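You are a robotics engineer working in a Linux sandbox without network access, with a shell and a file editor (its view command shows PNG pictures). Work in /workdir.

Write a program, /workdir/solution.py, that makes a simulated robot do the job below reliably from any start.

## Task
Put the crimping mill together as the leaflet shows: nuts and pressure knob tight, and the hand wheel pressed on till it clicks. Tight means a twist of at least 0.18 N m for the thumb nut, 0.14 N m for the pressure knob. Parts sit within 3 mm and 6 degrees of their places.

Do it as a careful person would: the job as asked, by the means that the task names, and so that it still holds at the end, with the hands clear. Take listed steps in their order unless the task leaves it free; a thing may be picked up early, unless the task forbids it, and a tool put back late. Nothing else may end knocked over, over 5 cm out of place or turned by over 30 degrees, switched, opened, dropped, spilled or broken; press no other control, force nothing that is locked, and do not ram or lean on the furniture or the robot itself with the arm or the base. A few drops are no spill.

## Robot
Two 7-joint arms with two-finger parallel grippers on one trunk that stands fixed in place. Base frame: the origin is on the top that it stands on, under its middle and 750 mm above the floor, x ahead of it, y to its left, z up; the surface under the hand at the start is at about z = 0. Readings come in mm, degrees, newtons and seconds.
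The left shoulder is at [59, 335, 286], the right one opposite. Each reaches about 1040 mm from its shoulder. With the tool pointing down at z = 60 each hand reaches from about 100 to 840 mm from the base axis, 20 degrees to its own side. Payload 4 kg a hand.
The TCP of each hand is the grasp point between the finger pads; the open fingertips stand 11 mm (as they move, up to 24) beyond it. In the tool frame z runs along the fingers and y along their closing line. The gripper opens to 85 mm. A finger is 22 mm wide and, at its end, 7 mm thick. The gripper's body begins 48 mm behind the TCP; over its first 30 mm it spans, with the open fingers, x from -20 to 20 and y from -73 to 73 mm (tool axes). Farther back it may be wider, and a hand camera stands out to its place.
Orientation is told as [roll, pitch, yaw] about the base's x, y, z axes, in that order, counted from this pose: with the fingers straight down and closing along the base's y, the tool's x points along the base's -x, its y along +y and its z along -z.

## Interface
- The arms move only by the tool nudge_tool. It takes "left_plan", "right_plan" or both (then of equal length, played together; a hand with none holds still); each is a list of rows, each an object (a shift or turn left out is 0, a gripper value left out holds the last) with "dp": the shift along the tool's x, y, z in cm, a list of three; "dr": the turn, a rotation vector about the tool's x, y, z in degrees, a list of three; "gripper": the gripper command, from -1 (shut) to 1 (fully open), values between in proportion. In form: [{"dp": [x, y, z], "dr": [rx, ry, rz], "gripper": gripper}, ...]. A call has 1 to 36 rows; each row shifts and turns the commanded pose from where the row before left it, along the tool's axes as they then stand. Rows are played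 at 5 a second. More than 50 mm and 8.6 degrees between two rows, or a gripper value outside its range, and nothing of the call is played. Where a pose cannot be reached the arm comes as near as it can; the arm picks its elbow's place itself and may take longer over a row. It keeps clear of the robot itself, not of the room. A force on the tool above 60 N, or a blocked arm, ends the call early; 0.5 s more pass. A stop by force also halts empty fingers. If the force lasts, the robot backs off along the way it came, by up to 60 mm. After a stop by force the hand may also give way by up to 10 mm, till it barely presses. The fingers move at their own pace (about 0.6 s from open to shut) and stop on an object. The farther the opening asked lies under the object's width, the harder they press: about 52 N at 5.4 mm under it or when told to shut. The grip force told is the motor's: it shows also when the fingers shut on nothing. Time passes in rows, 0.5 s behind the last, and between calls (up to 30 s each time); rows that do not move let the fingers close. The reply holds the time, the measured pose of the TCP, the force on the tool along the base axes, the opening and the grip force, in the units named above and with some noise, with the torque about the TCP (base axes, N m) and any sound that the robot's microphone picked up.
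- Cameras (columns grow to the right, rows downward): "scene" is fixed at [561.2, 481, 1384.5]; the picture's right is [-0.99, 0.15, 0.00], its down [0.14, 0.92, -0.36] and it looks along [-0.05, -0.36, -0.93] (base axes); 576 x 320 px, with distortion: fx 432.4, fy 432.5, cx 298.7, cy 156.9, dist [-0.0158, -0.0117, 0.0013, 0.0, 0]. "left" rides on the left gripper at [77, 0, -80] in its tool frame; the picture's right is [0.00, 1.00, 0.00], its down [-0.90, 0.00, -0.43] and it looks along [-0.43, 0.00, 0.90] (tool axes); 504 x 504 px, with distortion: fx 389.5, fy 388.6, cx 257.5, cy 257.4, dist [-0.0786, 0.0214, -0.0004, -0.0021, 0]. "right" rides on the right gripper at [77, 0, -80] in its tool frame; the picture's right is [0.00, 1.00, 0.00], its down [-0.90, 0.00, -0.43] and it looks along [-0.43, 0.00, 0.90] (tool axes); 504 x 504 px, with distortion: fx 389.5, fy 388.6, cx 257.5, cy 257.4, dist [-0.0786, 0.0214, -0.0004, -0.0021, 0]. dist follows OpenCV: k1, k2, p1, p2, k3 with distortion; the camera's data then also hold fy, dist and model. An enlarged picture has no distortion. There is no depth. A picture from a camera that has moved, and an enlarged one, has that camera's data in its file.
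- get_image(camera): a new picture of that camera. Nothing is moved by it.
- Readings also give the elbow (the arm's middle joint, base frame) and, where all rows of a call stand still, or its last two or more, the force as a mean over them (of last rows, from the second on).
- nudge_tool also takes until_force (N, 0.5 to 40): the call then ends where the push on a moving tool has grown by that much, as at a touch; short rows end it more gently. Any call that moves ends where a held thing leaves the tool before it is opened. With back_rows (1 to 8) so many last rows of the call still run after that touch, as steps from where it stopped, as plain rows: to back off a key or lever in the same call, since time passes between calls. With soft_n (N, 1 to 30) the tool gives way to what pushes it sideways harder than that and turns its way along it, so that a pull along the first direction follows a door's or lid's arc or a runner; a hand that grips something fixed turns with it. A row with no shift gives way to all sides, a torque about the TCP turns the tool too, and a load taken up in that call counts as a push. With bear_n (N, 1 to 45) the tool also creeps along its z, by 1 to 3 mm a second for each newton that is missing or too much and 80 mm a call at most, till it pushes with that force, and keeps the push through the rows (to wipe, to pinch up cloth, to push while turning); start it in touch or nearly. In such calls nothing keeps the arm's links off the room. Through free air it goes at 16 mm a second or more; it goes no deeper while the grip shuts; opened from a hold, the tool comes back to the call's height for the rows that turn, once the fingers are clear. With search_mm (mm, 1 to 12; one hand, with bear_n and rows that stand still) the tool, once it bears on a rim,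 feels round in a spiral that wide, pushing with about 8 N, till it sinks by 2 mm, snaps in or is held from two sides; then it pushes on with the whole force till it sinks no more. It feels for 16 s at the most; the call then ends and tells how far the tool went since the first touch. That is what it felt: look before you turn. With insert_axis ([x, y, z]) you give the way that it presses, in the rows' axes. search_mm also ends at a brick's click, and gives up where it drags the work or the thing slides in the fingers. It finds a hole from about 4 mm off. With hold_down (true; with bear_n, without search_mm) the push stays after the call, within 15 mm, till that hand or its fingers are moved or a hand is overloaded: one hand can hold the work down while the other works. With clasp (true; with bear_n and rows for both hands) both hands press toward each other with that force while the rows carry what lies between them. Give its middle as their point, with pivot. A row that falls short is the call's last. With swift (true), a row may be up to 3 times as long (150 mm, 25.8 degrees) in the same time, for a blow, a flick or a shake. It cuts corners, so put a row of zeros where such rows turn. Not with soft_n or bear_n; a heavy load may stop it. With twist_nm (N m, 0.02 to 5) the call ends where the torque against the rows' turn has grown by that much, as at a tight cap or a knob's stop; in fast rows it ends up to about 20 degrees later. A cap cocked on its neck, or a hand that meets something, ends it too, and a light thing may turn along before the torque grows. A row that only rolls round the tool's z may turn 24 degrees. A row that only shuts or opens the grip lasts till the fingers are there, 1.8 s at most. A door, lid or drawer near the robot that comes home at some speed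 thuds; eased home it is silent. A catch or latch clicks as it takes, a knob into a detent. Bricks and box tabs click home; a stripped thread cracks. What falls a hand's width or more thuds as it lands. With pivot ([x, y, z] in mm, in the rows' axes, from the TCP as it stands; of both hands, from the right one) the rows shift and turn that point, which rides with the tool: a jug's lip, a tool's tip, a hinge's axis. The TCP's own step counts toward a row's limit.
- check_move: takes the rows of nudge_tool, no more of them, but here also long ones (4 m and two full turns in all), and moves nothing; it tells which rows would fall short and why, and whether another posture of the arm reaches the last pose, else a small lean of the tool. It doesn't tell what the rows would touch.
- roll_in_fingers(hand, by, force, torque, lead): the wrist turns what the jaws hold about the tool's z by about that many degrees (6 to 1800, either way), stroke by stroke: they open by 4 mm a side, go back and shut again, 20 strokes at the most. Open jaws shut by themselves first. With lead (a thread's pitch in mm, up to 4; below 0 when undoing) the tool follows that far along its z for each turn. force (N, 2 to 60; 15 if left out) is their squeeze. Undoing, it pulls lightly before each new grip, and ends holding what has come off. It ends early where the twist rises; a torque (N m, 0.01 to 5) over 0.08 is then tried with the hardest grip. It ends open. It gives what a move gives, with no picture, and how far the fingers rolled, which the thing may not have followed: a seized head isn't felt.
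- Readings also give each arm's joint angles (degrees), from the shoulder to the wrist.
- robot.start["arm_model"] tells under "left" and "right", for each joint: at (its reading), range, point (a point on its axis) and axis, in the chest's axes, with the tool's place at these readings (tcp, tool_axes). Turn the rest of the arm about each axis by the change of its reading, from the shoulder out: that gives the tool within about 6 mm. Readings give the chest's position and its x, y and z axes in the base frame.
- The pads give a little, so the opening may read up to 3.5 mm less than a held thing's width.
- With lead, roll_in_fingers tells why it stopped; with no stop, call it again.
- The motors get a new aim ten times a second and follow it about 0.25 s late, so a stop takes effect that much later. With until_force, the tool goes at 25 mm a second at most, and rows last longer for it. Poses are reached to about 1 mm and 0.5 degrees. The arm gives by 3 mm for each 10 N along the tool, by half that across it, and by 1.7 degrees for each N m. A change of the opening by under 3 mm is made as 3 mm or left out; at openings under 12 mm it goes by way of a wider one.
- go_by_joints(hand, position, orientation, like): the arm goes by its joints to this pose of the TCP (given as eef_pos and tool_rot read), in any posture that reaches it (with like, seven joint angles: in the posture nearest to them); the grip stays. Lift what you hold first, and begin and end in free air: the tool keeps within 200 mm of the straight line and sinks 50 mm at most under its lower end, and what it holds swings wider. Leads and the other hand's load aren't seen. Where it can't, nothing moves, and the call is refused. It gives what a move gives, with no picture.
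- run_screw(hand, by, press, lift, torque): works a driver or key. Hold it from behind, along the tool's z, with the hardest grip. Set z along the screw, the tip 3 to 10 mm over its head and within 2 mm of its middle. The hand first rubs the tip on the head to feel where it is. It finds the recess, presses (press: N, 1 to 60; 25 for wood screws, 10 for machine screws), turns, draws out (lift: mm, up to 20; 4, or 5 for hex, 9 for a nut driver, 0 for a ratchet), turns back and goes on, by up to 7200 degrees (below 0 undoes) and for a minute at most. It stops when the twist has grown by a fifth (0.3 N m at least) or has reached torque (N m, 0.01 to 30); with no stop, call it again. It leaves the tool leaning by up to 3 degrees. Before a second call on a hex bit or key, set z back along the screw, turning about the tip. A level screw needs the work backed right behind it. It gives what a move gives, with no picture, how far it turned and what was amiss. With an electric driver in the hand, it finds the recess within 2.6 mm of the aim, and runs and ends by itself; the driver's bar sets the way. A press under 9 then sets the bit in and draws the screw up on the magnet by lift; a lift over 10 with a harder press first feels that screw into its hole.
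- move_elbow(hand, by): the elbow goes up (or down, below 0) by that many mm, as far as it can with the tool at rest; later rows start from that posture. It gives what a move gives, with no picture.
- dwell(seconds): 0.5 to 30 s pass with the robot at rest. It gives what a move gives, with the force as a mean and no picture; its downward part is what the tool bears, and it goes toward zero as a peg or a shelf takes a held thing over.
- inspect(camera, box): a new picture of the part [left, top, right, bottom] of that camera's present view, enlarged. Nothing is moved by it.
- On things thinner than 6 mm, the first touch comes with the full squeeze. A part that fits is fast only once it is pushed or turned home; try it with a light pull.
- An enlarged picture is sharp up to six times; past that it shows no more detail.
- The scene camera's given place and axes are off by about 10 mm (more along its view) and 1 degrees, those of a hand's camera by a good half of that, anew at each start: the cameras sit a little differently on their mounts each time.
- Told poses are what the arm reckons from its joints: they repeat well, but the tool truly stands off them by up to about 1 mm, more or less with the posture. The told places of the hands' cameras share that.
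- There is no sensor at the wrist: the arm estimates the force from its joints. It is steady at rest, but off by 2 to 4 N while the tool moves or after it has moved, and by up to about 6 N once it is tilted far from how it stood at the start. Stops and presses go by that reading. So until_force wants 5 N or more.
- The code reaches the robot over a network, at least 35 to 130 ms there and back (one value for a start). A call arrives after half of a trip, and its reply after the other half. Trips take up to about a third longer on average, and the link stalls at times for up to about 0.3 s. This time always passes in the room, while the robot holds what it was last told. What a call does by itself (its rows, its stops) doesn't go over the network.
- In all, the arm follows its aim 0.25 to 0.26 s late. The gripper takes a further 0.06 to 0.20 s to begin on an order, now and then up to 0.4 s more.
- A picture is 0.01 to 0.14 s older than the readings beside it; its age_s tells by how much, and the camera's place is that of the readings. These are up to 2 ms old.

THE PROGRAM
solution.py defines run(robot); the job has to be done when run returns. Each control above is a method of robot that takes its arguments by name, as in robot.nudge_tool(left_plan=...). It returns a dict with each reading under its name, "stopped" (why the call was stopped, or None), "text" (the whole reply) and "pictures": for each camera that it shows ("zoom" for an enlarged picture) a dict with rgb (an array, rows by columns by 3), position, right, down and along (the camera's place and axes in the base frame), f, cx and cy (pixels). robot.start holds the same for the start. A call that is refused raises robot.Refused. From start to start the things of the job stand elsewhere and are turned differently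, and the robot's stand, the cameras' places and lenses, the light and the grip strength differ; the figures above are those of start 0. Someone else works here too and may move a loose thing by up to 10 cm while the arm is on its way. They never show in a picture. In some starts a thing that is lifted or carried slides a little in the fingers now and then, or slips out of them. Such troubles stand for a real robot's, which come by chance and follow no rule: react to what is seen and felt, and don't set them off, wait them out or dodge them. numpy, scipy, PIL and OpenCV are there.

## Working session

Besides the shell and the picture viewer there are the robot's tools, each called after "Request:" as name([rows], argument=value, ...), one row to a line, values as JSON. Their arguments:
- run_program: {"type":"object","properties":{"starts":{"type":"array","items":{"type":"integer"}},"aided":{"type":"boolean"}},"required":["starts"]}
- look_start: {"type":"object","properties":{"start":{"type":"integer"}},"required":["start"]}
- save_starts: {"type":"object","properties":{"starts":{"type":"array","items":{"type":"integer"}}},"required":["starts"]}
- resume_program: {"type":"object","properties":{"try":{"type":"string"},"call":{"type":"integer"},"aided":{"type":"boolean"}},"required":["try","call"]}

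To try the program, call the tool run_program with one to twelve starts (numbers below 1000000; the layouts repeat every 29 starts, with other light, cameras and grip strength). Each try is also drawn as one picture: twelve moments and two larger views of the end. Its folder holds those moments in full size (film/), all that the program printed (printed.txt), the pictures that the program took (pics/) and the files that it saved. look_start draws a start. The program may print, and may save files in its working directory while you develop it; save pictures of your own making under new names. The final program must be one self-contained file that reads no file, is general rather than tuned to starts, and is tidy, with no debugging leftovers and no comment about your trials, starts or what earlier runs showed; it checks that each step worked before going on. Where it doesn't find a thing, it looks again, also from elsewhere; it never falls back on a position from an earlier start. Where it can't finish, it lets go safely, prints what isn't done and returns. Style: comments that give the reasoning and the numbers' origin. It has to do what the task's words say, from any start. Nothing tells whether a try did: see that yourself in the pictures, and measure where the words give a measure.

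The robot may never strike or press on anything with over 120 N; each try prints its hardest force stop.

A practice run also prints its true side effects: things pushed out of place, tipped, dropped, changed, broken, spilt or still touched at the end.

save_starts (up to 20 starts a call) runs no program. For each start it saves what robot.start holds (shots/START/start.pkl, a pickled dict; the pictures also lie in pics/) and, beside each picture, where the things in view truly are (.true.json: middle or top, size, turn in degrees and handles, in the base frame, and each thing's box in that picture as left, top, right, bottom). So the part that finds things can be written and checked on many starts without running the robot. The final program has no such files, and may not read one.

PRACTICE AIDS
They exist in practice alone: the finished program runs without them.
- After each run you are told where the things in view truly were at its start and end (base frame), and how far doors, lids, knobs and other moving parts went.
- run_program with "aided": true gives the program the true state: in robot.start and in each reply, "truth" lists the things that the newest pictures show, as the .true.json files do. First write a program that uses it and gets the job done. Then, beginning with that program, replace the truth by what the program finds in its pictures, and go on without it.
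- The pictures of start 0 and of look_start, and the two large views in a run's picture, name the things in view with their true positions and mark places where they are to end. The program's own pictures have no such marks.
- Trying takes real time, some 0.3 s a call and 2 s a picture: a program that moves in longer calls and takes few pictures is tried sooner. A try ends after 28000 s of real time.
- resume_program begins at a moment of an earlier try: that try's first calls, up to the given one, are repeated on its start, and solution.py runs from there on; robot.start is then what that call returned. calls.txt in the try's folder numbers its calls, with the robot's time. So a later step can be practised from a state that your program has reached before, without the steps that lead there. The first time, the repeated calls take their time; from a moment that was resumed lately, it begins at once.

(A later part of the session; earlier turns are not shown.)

```bash
cd /workdir/dev; wc -l m*.py x_*.py dv.py; cat m0_geom.py m1_parts.py
```

```text
   262 m0_geom.py
   352 m1_parts.py
   163 m2_fit.py
   273 m3_arm.py
   148 m4_plan.py
   206 m5_find.py
   268 m6_room.py
   408 m7_job.py
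     9 m9_run.py
    14 mosaic.py
    42 x_col.py
    29 x_exp.py
   120 x_log.py
     3 x_run.py
    56 dv.py
  2353 total
import contextlib
import copy
import functools
import itertools

import cv2
import numpy as np
from scipy.optimize import least_squares
from scipy.spatial import ConvexHull
from scipy.spatial.transform import Rotation

# ---------------------------------------------------------------- poses (4x4, mm, degrees)
EX, EY, EZ = np.eye(3)


def turn(axis, degrees):
    """The pose that turns about an axis through the origin."""
    pose = np.eye(4)
    pose[:3, :3] = cv2.Rodrigues(unit(axis) * np.radians(degrees))[0]
    return pose


def shift(*xyz):
    pose = np.eye(4)
    pose[:3, 3] = np.ravel(xyz)
    return pose


def inverse(pose):
    back = np.eye(4)
    back[:3, :3] = pose[:3, :3].T
    back[:3, 3] = -pose[:3, :3].T @ pose[:3, 3]
    return back


def carry(pose, points):
    return np.asarray(points, float) @ pose[:3, :3].T + pose[:3, 3]


def unit(v):
    v = np.asarray(v, float)
    return v / (np.linalg.norm(v, axis=-1, keepdims=True) + 1e-12)


def small_move(twist):
    """The pose for six numbers: a shift in mm and a rotation vector in degrees."""
    pose = shift(twist[:3])
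    pose[:3, :3] = Rotation.from_rotvec(np.radians(twist[3:])).as_matrix()
    return pose


def twist_of(pose):
    return np.r_[pose[:3, 3], Rotation.from_matrix(pose[:3, :3]).as_rotvec(degrees=True)]


def apart(a, b):
    """How far two poses lie apart: (mm, degrees)."""
    twist = twist_of(inverse(a) @ b)
    return np.linalg.norm(twist[:3]), np.linalg.norm(twist[3:])


def apart_in_turn(pose, poses):
    """The angle between one pose and each of many."""
    trace = (pose[:3, :3] * poses[..., :3, :3]).sum((-1, -2))
    return np.degrees(np.arccos(np.clip((trace - 1) / 2, -1, 1)))


def angle_between(a, b):
    return np.degrees(np.arccos(np.clip(unit(a) @ unit(b), -1, 1)))


def heading(v):
    return np.degrees(np.arctan2(v[1], v[0]))


def wrap(degrees):
    return (degrees + 180) % 360 - 180


def swing(a, b):
    """The least turn that lays direction a on direction b."""
    axis = np.cross(unit(a), unit(b))
    if np.linalg.norm(axis) < 1e-9:
        axis = np.cross(a, EX if abs(unit(a)[0]) < 0.9 else EY)
    return turn(axis, angle_between(a, b))


def upright(side, up, origin=(0, 0, 0)):
    """The pose whose z is up and whose y lies as near to side as it can."""
    z = unit(up)
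    x = unit(np.cross(side, z))
    pose = shift(origin)
    pose[:3, :3] = np.c_[x, np.cross(z, x), z]
    return pose


def turned_about(pose, rotation, point):
    return shift(point) @ rotation @ shift(-np.asarray(point)) @ pose


def levelled(pose):
    return upright(pose[:3, 1], EZ, pose[:3, 3])


def information_about(axes, spread):
    """A spread (mm, degrees) that holds in these axes, given in a part's own, as an information matrix for the part."""
    back = axes[:3, :3].T
    lever = np.cross(np.eye(3), axes[:3, 3]).T * np.pi / 180
    change = np.block([[back, back @ lever], [np.zeros((3, 3)), back]])
    return change.T @ np.diag(1 / np.square(np.array(spread, float))) @ change


# ---------------------------------------------------------------- shapes
class Shape:
    """A thing as the program knows it: edges to match in pictures, and boxes and rods that hide and block."""

    def __init__(self, spacing=2.0, backdrop=False):
        """spacing is that of the edge points; a backdrop is a thing in whose outline others are to be sought."""
        self.spacing, self.backdrop = spacing, backdrop
        self.points, self.tangents, self.sunk = np.zeros((0, 3)), np.zeros((0, 3)), np.zeros(0)
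        self.boxes, self.rods, self.outlined = [], [], []

    def add_edge(self, points, tangents, sunk=0.0):
        """sunk is the depth of an edge that lies in a hollow which the boxes leave out."""
        self.points, self.tangents = np.vstack([self.points, points]), np.vstack([self.tangents, tangents])
        self.sunk = np.r_[self.sunk, np.full(len(points), sunk)]

    def line(self, a, b, sunk=0.0):
        a, b = np.array(a, float), np.array(b, float)
        count = max(1, int(np.linalg.norm(b - a) / self.spacing))
        at = (np.arange(count)[:, None] + 0.5) / count
        self.add_edge(a + (b - a) * at, np.tile(unit(b - a), (count, 1)), sunk)

    def rectangle(self, x0, x1, y0, y1, z, sunk=0.0):
        corners = [(x0, y0, z), (x1, y0, z), (x1, y1, z), (x0, y1, z)]
        for a, b in zip(corners, corners[1:] + corners[:1]):
            self.line(a, b, sunk)

    def slot(self, x, y, z, half_width, half_length, chamfer):
        """A slot along y in a top face: the outer and the inner edge of its chamfer."""
        for wider in (0, chamfer):
            self.rectangle(x - half_width - wider, x + half_width + wider, y - half_length - wider,
                           y + half_length + wider, z - chamfer + wider, chamfer - wider)

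    def arc(self, centre, axis, radius, first=0, last=360, least=4):
        """Part of a circle round a coordinate axis (0, 1 or 2); angles count from the next axis."""
        u, v = np.eye(3)[(axis + 1) % 3], np.eye(3)[(axis + 2) % 3]
        count = max(least, int(np.radians(last - first) * radius / self.spacing))
        at = np.radians(first + (last - first) * (np.arange(count)[:, None] + 0.5) / count)
        self.add_edge(centre + radius * (np.cos(at) * u + np.sin(at) * v), np.cos(at) * v - np.sin(at) * u)

    def box(self, x0, x1, y0, y1, z0, z1, edges=True):
        low, high = np.minimum((x0, y0, z0), (x1, y1, z1)), np.maximum((x0, y0, z0), (x1, y1, z1))
        self.boxes.append((shift((low + high) / 2), (high - low) / 2))
        if edges:
            self.rectangle(x0, x1, y0, y1, z0)
            self.rectangle(x0, x1, y0, y1, z1)
            for x, y in itertools.product((x0, x1), (y0, y1)):
                self.line((x, y, z0), (x, y, z1))

    def rod(self, centre, axis, first, last, radius, rims=(1, 1), outline=True):
        """A cylinder along a coordinate axis, from centre + first to centre + last."""
        along = np.eye(3)[axis]
        entry = (shift(centre + along * (first + last) / 2) @ swing(EZ, along), radius, abs(last - first) / 2)
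        self.rods.append(entry)
        if outline:
            self.outlined.append(entry)
        for end, wanted in zip((first, last), rims):
            if wanted:
                self.arc(centre + along * end, axis, radius)

    def edges_from(self, eye):
        """The edge points that this eye sees and their tangents, with the outlines that the rods have from there."""
        points, tangents = [self.points], [self.tangents]
        for pose, radius, half in self.outlined:
            local = carry(inverse(pose), eye)
            reach = np.hypot(*local[:2])
            if reach > 1.5 * radius:
                count = max(2, int(2 * half / self.spacing))
                z = ((np.arange(count) + 0.5) / count * 2 - 1) * half
                for side in (-1, 1):
                    at = np.arctan2(local[1], local[0]) + side * np.arccos(radius / reach)
                    touch = np.tile((radius * np.cos(at), radius * np.sin(at)), (count, 1))
                    points.append(carry(pose, np.c_[touch, z]))
                    tangents.append(np.tile(pose[:3, 2], (count, 1)))
        points, tangents = np.vstack(points), np.vstack(tangents)
        probes = points.copy()
        probes[:len(self.sunk), 2] += self.sunk
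        seen = (self.entry(eye, probes, -0.15) >= 1) & (np.abs((unit(points - eye) * tangents).sum(1)) < 0.97)
        return points[seen], tangents[seen]

    def entry(self, eye, points, margin):
        """Where the ray from the eye (0) through each point (1) enters the shape, grown by the margin; inf for a miss."""
        first = np.full(len(points), np.inf)
        with np.errstate(divide="ignore", invalid="ignore"):
            for pose, half in self.boxes:
                start, ray = (eye - pose[:3, 3]) @ pose[:3, :3], (points - eye) @ pose[:3, :3]
                t0, t1 = (-half - margin - start) / ray, (half + margin - start) / ray
                enter, leave = np.minimum(t0, t1).max(1), np.maximum(t0, t1).min(1)
                first = np.where((enter < leave) & (leave > 0) & (enter < first), enter, first)
            for pose, radius, half in self.rods:
                start, ray = (eye - pose[:3, 3]) @ pose[:3, :3], (points - eye) @ pose[:3, :3]
                a, b = (ray[:, :2] ** 2).sum(1), ray[:, :2] @ start[:2]
                root = np.sqrt(b * b - a * (start[:2] @ start[:2] - (radius + margin) ** 2))
                t0, t1 = (-half - margin - start[2]) / ray[:, 2], (half + margin - start[2]) / ray[:, 2]
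                enter = np.maximum((-b - root) / a, np.minimum(t0, t1))
                leave = np.minimum((-b + root) / a, np.maximum(t0, t1))
                first = np.where((enter < leave) & (leave > 0) & (enter < first), enter, first)
        return first

    def sketch(self, eye):
        """A thinned-out look from the eye's side: 100 edge points, their tangents, and 60 points on the faces."""
        return self.sketch_from(tuple(np.rint(unit(eye - self.middle) * 8)))

    @functools.cache
    def sketch_from(self, direction):
        eye = self.middle + 20 * self.radius * unit(direction)
        points, tangents = self.edges_from(eye)
        # Edges of a rare direction get more than their share, else any long line would match a long part.
        axes = np.abs(tangents).argmax(1)
        shares = np.cumsum(np.bincount(axes)[axes] ** -0.5)
        some = np.searchsorted(shares, (np.arange(100) + 0.5) / 100 * shares[-1])
        faces = self.skin[self.entry(eye, self.skin, -0.15) >= 1]
        return points[some], tangents[some], faces[np.linspace(0, len(faces) - 1, 60).astype(int)]

    def skin(self):
        """Points all over the surface, 4 mm apart, and wider apart on what is bulky."""
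        def spread(half, step):
            return np.linspace(-half, half, int(np.ceil(2 * half / step)) + 1)

        points = []
        for pose, half in self.boxes:
            step = max(4.0, half.max() / 12)
            grid = np.stack(np.meshgrid(*[spread(h, step) for h in half]), -1).reshape(-1, 3)
            points.append(carry(pose, grid[np.isclose(np.abs(grid), half).any(1)]))
        for pose, radius, half in self.rods:
            step = max(4.0, radius / 4)
            rings = [(radius, z) for z in spread(half, step)]
            rings += [(r, z) for r in np.arange(radius - step, 0, -step) for z in (-half, half)]
            for r, z in rings:
                at = spread(np.pi, step / max(r, 2 * step))
                points.append(carry(pose, np.c_[r * np.cos(at), r * np.sin(at), np.full(len(at), z)]))
        return np.vstack(points)

    def corners(self):
        """For each box and rod, the points that span it."""
        cube, at = np.array(list(itertools.product((-1, 1), repeat=3))), np.radians(np.arange(0, 720, 30))
        drum = np.c_[np.cos(at), np.sin(at), np.repeat((-1, 1), 12)]
        return ([carry(pose, cube * half) for pose, half in self.boxes]
                + [carry(pose, drum * (radius, radius, half)) for pose, radius, half in self.rods])

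    def middle(self):
        return (self.skin.min(0) + self.skin.max(0)) / 2

    def radius(self):
        return np.linalg.norm(self.skin - self.middle, axis=1).max()


# ---------------------------------------------------------------- the kit
# All sizes were measured on the parts with the hand cameras. A part's own axes are those that it has in the
# finished mill: x along the rollers toward the hand wheel, y from the feed table to the delivery table, z up.
ORIGIN = np.zeros(3)
SIDES = (-1, 1)
BASE_TOP, SILL_TOP, TABLE_TOP, POST_TOP, STUD_TOP = 14.0, 22.0, 47.0, 90.0, 110.6
TRAY_HALF, TRAY_FLOOR = (133, 153), 5.0
STUDS = ((60, -20), (-60, 20))
LEAFLET_LEAN, TALLEST = 55.0, 255.0     # the leaflet is the tallest thing; till it is found, the hands stay above that


def frame_shape():
    shape = Shape(2.37)
    shape.box(-75, 75, -80, 80, 2, BASE_TOP)
    for sx, sy in itertools.product(SIDES, SIDES):
        shape.slot(36 * sx, 52 * sy, BASE_TOP, 2.25, 17.3, 1.2)
        # A post, with a chamfer of 1.5 x 2 mm on the three sides that lead a bearing in.
        x0, x1, y0, y1, neck = 54 * sx, 66 * sx, 10.4 * sy, 30 * sy, POST_TOP - 2
        shape.box(x0, x1, y0, y1, BASE_TOP, neck, edges=False)
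        shape.box(x0 + 1.5 * sx, x1 - 1.5 * sx, y0 + 1.5 * sy, y1, BASE_TOP, POST_TOP, edges=False)
        shape.rectangle(x0 + 1.5 * sx, x1 - 1.5 * sx, y0 + 1.5 * sy, y1, POST_TOP)
        shape.line((x0, y0, neck), (x1, y0, neck))
        for x in (x0, x1):
            shape.line((x, y0, SILL_TOP), (x, y0, neck))
            shape.line((x, y1, BASE_TOP), (x, y1, neck))
            shape.line((x, y0, neck), (x, y1, neck))
    for x, y in STUDS:
        shape.box(x - 6, x + 6, -10.4, 10.4, BASE_TOP, SILL_TOP, edges=False)
        for face in (x - 6, x + 6):
            shape.line((face, -10.4, SILL_TOP), (face, 10.4, SILL_TOP))
        shape.rod(np.array([x, y, 0]), 2, POST_TOP, STUD_TOP - 1, 3, rims=(0, 0))
        shape.arc(np.array([x, y, STUD_TOP]), 2, 2.3, least=10)
    return shape


def table_shape(slotted):
    shape = Shape(2.37)
    shape.box(-48, 48, -25, 25, 35, 41)
    for sx in SIDES:
        shape.box(34 * sx, 38 * sx, -17, 17, 0, 35)
        if slotted:
            shape.slot(24 * sx, -3, 41, 1.7, 10.3, 1.0)
    return shape


def guide_shape():
    shape = Shape(1.13)
    shape.box(-4, 4, -19, 19, -3.7, 10)
    shape.box(-1.5, 1.5, -10.1, 10.1, -10, -3.7)
    return shape


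def bearing_shape(height, notches):
    """An H seen from above, whose grooves take the posts; notches tells the ends (-1, 1) that take a shaft."""
    shape = Shape(1.13)
    thick, wide, core, groove, notch, top = 9.4, 14.0, 10.0, 6.4, 4.25, height / 2
    for sy in SIDES:
        shape.box(-thick, thick, sy * notch, sy * core, -top, top, edges=False)
        for sx in SIDES:
            shape.box(sx * groove, sx * thick, sy * core, sy * wide, 1.5 - top, top - 1.5, edges=False)
            shape.box(sx * (groove + 1.2), sx * thick, sy * core, sy * wide, -top, top, edges=False)
            shape.line((sx * thick, sy * wide, -top), (sx * thick, sy * wide, top))
            shape.line((sx * groove, sy * wide, 1 - top), (sx * groove, sy * wide, top - 1))
            for sz in SIDES:
                shape.line((sx * thick, sy * notch * (sz in notches), sz * top), (sx * thick, sy * wide, sz * top))
                shape.line((sx * thick, sy * wide, sz * top), (sx * (groove + 1), sy * wide, sz * top))
                shape.line((sx * groove, sy * core, sz * (top - 1)), (sx * groove, sy * wide, sz * (top - 1)))
        for sz in SIDES:
            shape.line((-groove, sy * core, sz * top), (groove, sy * core, sz * top))
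            if sz in notches:
                shape.line((-thick, sy * notch, sz * top), (thick, sy * notch, sz * top))
    shape.box(-thick, thick, -notch, notch, notch * (-1 in notches) - top, top - notch * (1 in notches), edges=False)
    for sz, sx in itertools.product(notches, SIDES):
        shape.arc(np.array([sx * thick, 0, sz * top]), 0, notch, *((200, 340) if sz > 0 else (20, 160)))
    return shape


def roller_shape(driven):
    shape = Shape(1.87)
    shape.rod(ORIGIN, 0, -48.7, 48.7, 13.95)
    shape.rod(ORIGIN, 0, -50, 50, 12.7, outline=False)
    shape.rod(ORIGIN, 0, -72, -50, 4, rims=(0, 0))
    shape.rod(ORIGIN, 0, -81, -72, 14.3)
    shape.rod(ORIGIN, 0, -84, -81, 4, rims=(1, 0))
    if driven:
        shape.rod(ORIGIN, 0, 50, 73, 4, rims=(0, 0))
        shape.rod(ORIGIN, 0, 73, 80, 7.5)
        shape.rod(ORIGIN, 0, 80, 91, 4, rims=(0, 1))
    else:
        shape.rod(ORIGIN, 0, 50, 69.2, 4, rims=(0, 1))
    return shape


def bar_shape():
    shape = Shape(2.37)
    shape.box(-66.6, 66.6, -9.6, 9.6, -3.9, 3.9)
    for sx in SIDES:
        shape.box(66.6 * sx, 70.6 * sx, -13.8, 13.8, -3.9, 3.9)
    return shape


def yoke_shape():
    shape = Shape(2.37)
    shape.box(-70, 70, -28, 28, -4, 4)
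    for (x, y), radius in zip(STUDS + ((0, 0),), (3.75, 3.75, 4.3)):
        for z in (-4, 4):
            shape.arc(np.array([x, y, z]), 2, radius, least=16)
    return shape


def nut_shape():
    shape = Shape(1.13)
    shape.rod(ORIGIN, 2, 5.8, 14.3, 12.8, rims=(1, 0))
    shape.rod(ORIGIN, 2, 0, 5.8, 7, rims=(1, 0))
    shape.arc(15 * EZ, 2, 12.1)
    for z in (0, 15):
        shape.arc(z * EZ, 2, 3.2)
    return shape


def knob_shape():
    shape = Shape(1.13)
    shape.rod(ORIGIN, 2, 21.9, 33.9, 16.8, rims=(1, 0))
    shape.rod(ORIGIN, 2, 0, 21.9, 4, rims=(1, 0))
    shape.arc(34.9 * EZ, 2, 15.6)
    return shape


def wheel_shape():
    shape = Shape(1.13)
    shape.rod(ORIGIN, 0, -6, 6, 22.8)
    shape.arc(6 * EX, 0, 4.24)
    shape.arc(-6 * EX, 0, 5.3)
    shape.rod(15 * EZ, 0, 6, 22, 4.6, rims=(0, 1))
    return shape


def tray_shape(fixtures):
    """A tray of 266 x 306 mm with its wooden fixtures (x, y, half sizes, top)."""
    shape = Shape(5.0, backdrop=True)
    shape.box(-133, 133, -153, 153, 0, 5, edges=False)
    for side in SIDES:
        shape.box(128 * side, 133 * side, -153, 153, 0, 10, edges=False)
        shape.box(-133, 133, 148 * side, 153 * side, 0, 10, edges=False)
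        shape.line((133 * side, -135, 10), (133 * side, 135, 10))
        shape.line((-115, 153 * side, 10), (115, 153 * side, 10))
    for x, y, half_x, half_y, top in fixtures:
        shape.box(x - half_x, x + half_x, y - half_y, y + half_y, 5, top, edges=False)
        shape.rectangle(x - half_x, x + half_x, y - half_y, y + half_y, top)
    return shape


def leaflet_shape():
    """The board of 418 x 297 mm that leans back, from the middle of its lower edge; with its grid."""
    shape, lean = Shape(6.0), turn(EX, LEAFLET_LEAN)
    shape.boxes.append((lean @ shift(0, 148.5, -3), np.array([209, 148.5, 2.5])))
    for u in (-209, 209, *(80.2 * (np.arange(6) - 2.5))):
        shape.line(carry(lean, (u, 8.4, 0)), carry(lean, (u, 264.9, 0)))
    for v in (0, 297, *(8.4 + 85.5 * np.arange(4))):
        shape.line(carry(lean, (-200, v, 0)), carry(lean, (200, v, 0)))
    return shape


def stand_shape():
    """What of the robot itself stands on the table: the mast in its middle and the feet of the arms."""
    shape = Shape()
    shape.rod(ORIGIN, 2, 0, 330, 55, rims=(0, 0), outline=False)
    for side in SIDES:
        shape.rod(np.array([60, 330 * side, 0]), 2, 0, 330, 50, rims=(0, 0), outline=False)
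    return shape


class Faces:
    """Two opposite faces to grip, width apart along the axis across, and the patch of them that the pads should cover.

    enough is the part of the patch (mm^2) that makes a sure grip; fits tells whether the fingers are then out of
    the way at the part's seat. axes has its origin in the patch's middle and its y across.
    """

    def __init__(self, across, width, centre, half, enough, fits=True):
        self.width, self.enough, self.fits = width, enough, fits
        self.axes = upright(across, EX if across[2] else EZ, centre)
        steps = [np.arange(0.25 - h, h, 0.5) if h else np.zeros(1) for h in half]
        self.patch = centre + np.stack(np.meshgrid(*steps), -1).reshape(-1, 3)

    def turned(self, pose):
        other = copy.copy(self)
        other.axes, other.patch = pose @ self.axes, carry(pose, self.patch)
        return other

    def hold(self, grip):
        """How sure the grip is (0 to 1) with the tool at this pose in the part's axes."""
        x, _, z = carry(inverse(grip), self.patch).T
        return min(1.0, 0.25 * np.count_nonzero((np.abs(x) < 11) & (z < finger_tip(self.width) - 0.5)) / self.enough)


HALF_TURN = [np.eye(4), turn(EZ, 180)]
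ANY_WAY_UP = HALF_TURN + [turn(EX, 180), turn(EY, 180)]


def all_round(axis):
    return [turn(axis, degrees) for degrees in range(0, 360, 15)]


class Kind:
    """A kind of part.

    twins are the turns that leave it the same, round the axis (0 or 2) that it is round about, if any.
    It comes to its seat from the side that way points to, begins to engage entry mm before the seat, and may be
    let go up to drop mm above it, guided as it is there. The last tight mm are pressed, or screwed where there is
    a thread (its pitch in mm, the twist to give in N m). stored are its poses on the trays' wooden fixtures.
    Over the span of x that black gives, it is black instead of its colour.
    """

    def __init__(self, name, shape, colour, twins, faces=(), seats=(), entry=0.0, drop=0.0, round_about=None, way=EZ,
                 stored=(), black=(0, 0), tight=0.0, thread=None):
        self.name, self.shape, self.colour, self.twins, self.way, self.stored = name, shape, colour, twins, way, list(stored)
        self.seats, self.entry, self.drop, self.round_about = seats, entry, drop, round_about
        self.tight, self.thread = tight, thread
        self.faces = list(faces) if round_about is None else [f.turned(t) for f in faces for t in twins[:12]]
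        self.middle, self.radius, self.black = shape.middle, shape.radius, black

    def patches(self, eye):
        """Points that this eye (own axes) should see in each colour, drawn in so that none falls on the background."""
        faces = self.shape.sketch(eye)[2]
        black = (faces[:, 0] > self.black[0]) & (faces[:, 0] < self.black[1])
        groups = [(self.colour, faces[~black])] + [("black", faces[black])] * int(black.sum() > 1)
        return [(colour, 0.8 * points + 0.2 * points.mean(0)) for colour, points in groups]

    def laid(self, rotation, height=0.0):
        """The pose with this rotation that has the middle over the origin and the lowest point at this height."""
        return shift(*-carry(rotation, self.middle)[:2], height - carry(rotation, self.shape.skin)[:, 2].min()) @ rotation

    def rests(self):
        """The ways that the part can lie on a level top, upright first: on each face of its hull that holds it."""
        planes, weight, rests = ConvexHull(self.shape.skin).equations, self.shape.skin.mean(0), []
        for plane in planes[np.argsort(planes[:, 2])]:
            down, height = plane[:3], -plane @ (*weight, 1)
            # Nothing stays on end with its weight more than 40 mm up.
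            if height < 40 and (planes @ (*(weight + height * down), 1)).max() < 0.3 and all(
                    angle_between(twin[:3, :3] @ down, -rest[2, :3]) > 14 for rest in rests for twin in self.twins):
                rests.append(self.laid(swing(down, -EZ)))
        return rests

    def tilt(self, pose):
        """By how many degrees a part at this pose lies off the way up that it has in the mill."""
        return min(angle_between((pose @ twin)[:3, 2], EZ) for twin in self.twins)

    def period(self, rest):
        """By how many degrees a part that lies so has to be turned about the vertical to look the same."""
        if self.round_about == 2 and abs(rest[2, 2]) > 0.99:
            return 1
        return 360 if self.unlike(rest, turn(EZ, 180) @ rest) else 180

    def unlike(self, a, b):
        """Whether two poses differ by more than a fit makes good, or the part's symmetry."""
        if np.linalg.norm(carry(a, self.middle) - carry(b, self.middle)) > max(4.0, 0.15 * self.radius):
            return True
        return apart_in_turn(a, b @ np.array(self.twins)).min() > 14


def table_kind(name, colour, slotted, y):
    return Kind(name, table_shape(slotted), colour, HALF_TURN[:2 - slotted], [Faces(EY, 50, (0, 0, 38), (9, 0, 3), 100)],
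                [shift(0, y, TABLE_TOP - 41)], entry=BASE_TOP + 41 - TABLE_TOP, drop=1.0)


def bearing_kind(name, colour, height, notches, bottom, drop):
    faces = [Faces(EX, 18.8, ORIGIN, (0, 9, height / 2), 190),
             Faces(EY, 28, ORIGIN, (9, 0, height / 2), 190, fits=False),
             Faces(EZ, height, ORIGIN, (9, 9, 0), 190, fits=False)]
    # It has 0.4 mm of play on the posts and is kept to the outer end of that, since the rollers end 0.6 mm from it.
    return Kind(name, bearing_shape(height, notches), colour, ANY_WAY_UP if len(notches) == 2 else HALF_TURN, faces,
                [shift(x, 0, bottom + height / 2) for x in (-60.3, 60.3)], entry=POST_TOP - bottom, drop=drop)


def roller_kind(name, colour, driven, height):
    return Kind(name, roller_shape(driven), colour, all_round(EX), [Faces(EY, 27.5, ORIGIN, (9, 0, 2), 72)],
                [shift(0, 0, height)], entry=POST_TOP + 4 - height, drop=10.0, round_about=0,
                stored=[shift(0, 0, 25)], black=(-81.5, -71.5))


FRAME = Kind("frame", frame_shape(), "crimson", HALF_TURN)
FEED = table_kind("feed table", "pale", True, -52)
DELIVERY = table_kind("delivery table", "teal", False, 52)
GUIDE = Kind("paper guide", guide_shape(), "red", HALF_TURN,
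             [Faces(EX, 8, (0, 0, 3.5), (0, 9, 6.5), 190), Faces(EY, 38, (0, 0, 3.5), (4, 0, 6.5), 90)],
             [shift(x, -55, TABLE_TOP + 3.7) for x in (-24, 24)], entry=6.3, drop=3.0)
LOW = bearing_kind("low bearing", "brass", 12.3, (1,), SILL_TOP, 24.0)
LOWER = roller_kind("lower roller", "steel", True, 34.05)
MIDDLE = bearing_kind("middle bearing", "pale", 27.3, (-1, 1), 34.3, 3.0)
UPPER = roller_kind("upper roller", "blue", False, 61.35)
TOP = bearing_kind("top bearing", "black", 18.0, (-1,), 61.6, 7.0)
BAR = Kind("pressure bar", bar_shape(), "steel", ANY_WAY_UP, [Faces(EY, 19.2, ORIGIN, (9, 0, 4), 130)],
           [shift(0, 0, 83.6)], entry=10.4, drop=2.0, stored=[shift(0, 0, 18)])
YOKE = Kind("yoke", yoke_shape(), "crimson", HALF_TURN, [Faces(EY, 56, ORIGIN, (9, 0, 4), 130)],
            [shift(0, 0, 94)], entry=STUD_TOP - POST_TOP, drop=2.0, stored=[shift(0, 0, 18)])
# Nuts (M6) and knob (M8) get twice the twist that is asked for, since the wrist reads it only to 0.12 N m.
NUT = Kind("thumb nut", nut_shape(), "brass", all_round(EZ), [Faces(EY, 25.6, (0, 0, 10.4), (3, 0, 4.5), 50)],
           [shift(x, y, 98) for x, y in STUDS], entry=STUD_TOP - 98, round_about=2, tight=5.7, thread=(1.0, 0.38))
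KNOB = Kind("pressure knob", knob_shape(), "black", all_round(EZ), [Faces(EY, 33.6, (0, 0, 28.4), (3, 0, 6), 66)],
            [shift(0, 0, 87.6)], entry=10.4, round_about=2, tight=6.2, thread=(1.25, 0.31))
WHEEL = Kind("hand wheel", wheel_shape(), "pale", all_round(EX), [Faces(EY, 45.6, ORIGIN, (6, 0, 3), 72)],
             [shift(85, 0, 34.05)], entry=12.0, round_about=0, way=EX,
             stored=[shift(0, 0, 30) @ crank for crank in all_round(EX)[::2]], black=(9, 23), tight=2.0)
# The leaflet's steps 2 to 13, in its order.
PARTS = (FEED, DELIVERY, GUIDE, LOW, LOWER, MIDDLE, UPPER, TOP, BAR, YOKE, NUT, KNOB, WHEEL)

ROLLER_TRAY = Kind("roller tray", tray_shape([(-101, -71, 12, 50, 13)] + [
    (x, y, 3, 15, 28) for x in (-48, 72) for y in (46, 114)]), "grey", HALF_TURN[:1])
YOKE_TRAY = Kind("yoke tray", tray_shape([(-85, 75, 3, 70, 14), (-5, 75, 3, 70, 14), (85, 25, 15, 15, 19),
                                          (75, 100, 14, 22, 16)]), "grey", HALF_TURN[:1])
BARE_TRAY = Kind("tray", tray_shape([]), "grey", HALF_TURN)
STAND = Kind("robot's stand", stand_shape(), "pale", HALF_TURN[:1])
LEAFLET = Kind("leaflet", leaflet_shape(), "pale", HALF_TURN[:1])


class Thing:
    """One thing in the room; seat is its pose in the frame's axes once it has been fitted there."""

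    def __init__(self, kind, pose):
        self.kind, self.pose, self.seat = kind, pose, None
        self.set_down = False       # whether a hand has laid it where it is

    @property
    def middle(self):
        return carry(self.pose, self.kind.middle)


def finger_tip(opening):
    """How far the tips stand beyond the TCP: 11 mm when open and 24 mm when shut, on links of 57.5 mm."""
    return 11.5 + np.sqrt(57.5 ** 2 - (37 - (85 - opening) / 2) ** 2) - 44


@functools.cache
def hand_shape(opening, whole=True):
    """The gripper at this opening (whole mm) in the tool's axes; whole adds what its camera can't see."""
    shape, inner, tip = Shape(), opening / 2, finger_tip(opening)
    for side in SIDES:
        shape.box(-11, 11, side * inner, side * (inner + 7), tip - 37.5, tip, edges=False)
        shape.box(-7.5, 7.5, side * inner, side * (inner + 13.5), tip - 38, tip - 7, edges=False)
        shape.box(-14, 14, side * (inner + 2), side * (inner + 35), tip - 65, tip - 37, edges=False)
        shape.box(-19.5, 19.5, side * min(inner + 2, 13), side * (inner + 13), -60, tip - 39, edges=False)
    shape.box(-20, 20, -73, 73, -95, -48, edges=False)
    if whole:
        shape.box(64, 100, -16, 16, -115, -74, edges=False)
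        shape.box(-57, -32, -25, 25, -123, -79, edges=False)
        shape.rod(ORIGIN, 2, -170, -90, 45, rims=(0, 0), outline=False)
        shape.rod(ORIGIN, 2, -360, -170, 68, rims=(0, 0), outline=False)
    return shape
```

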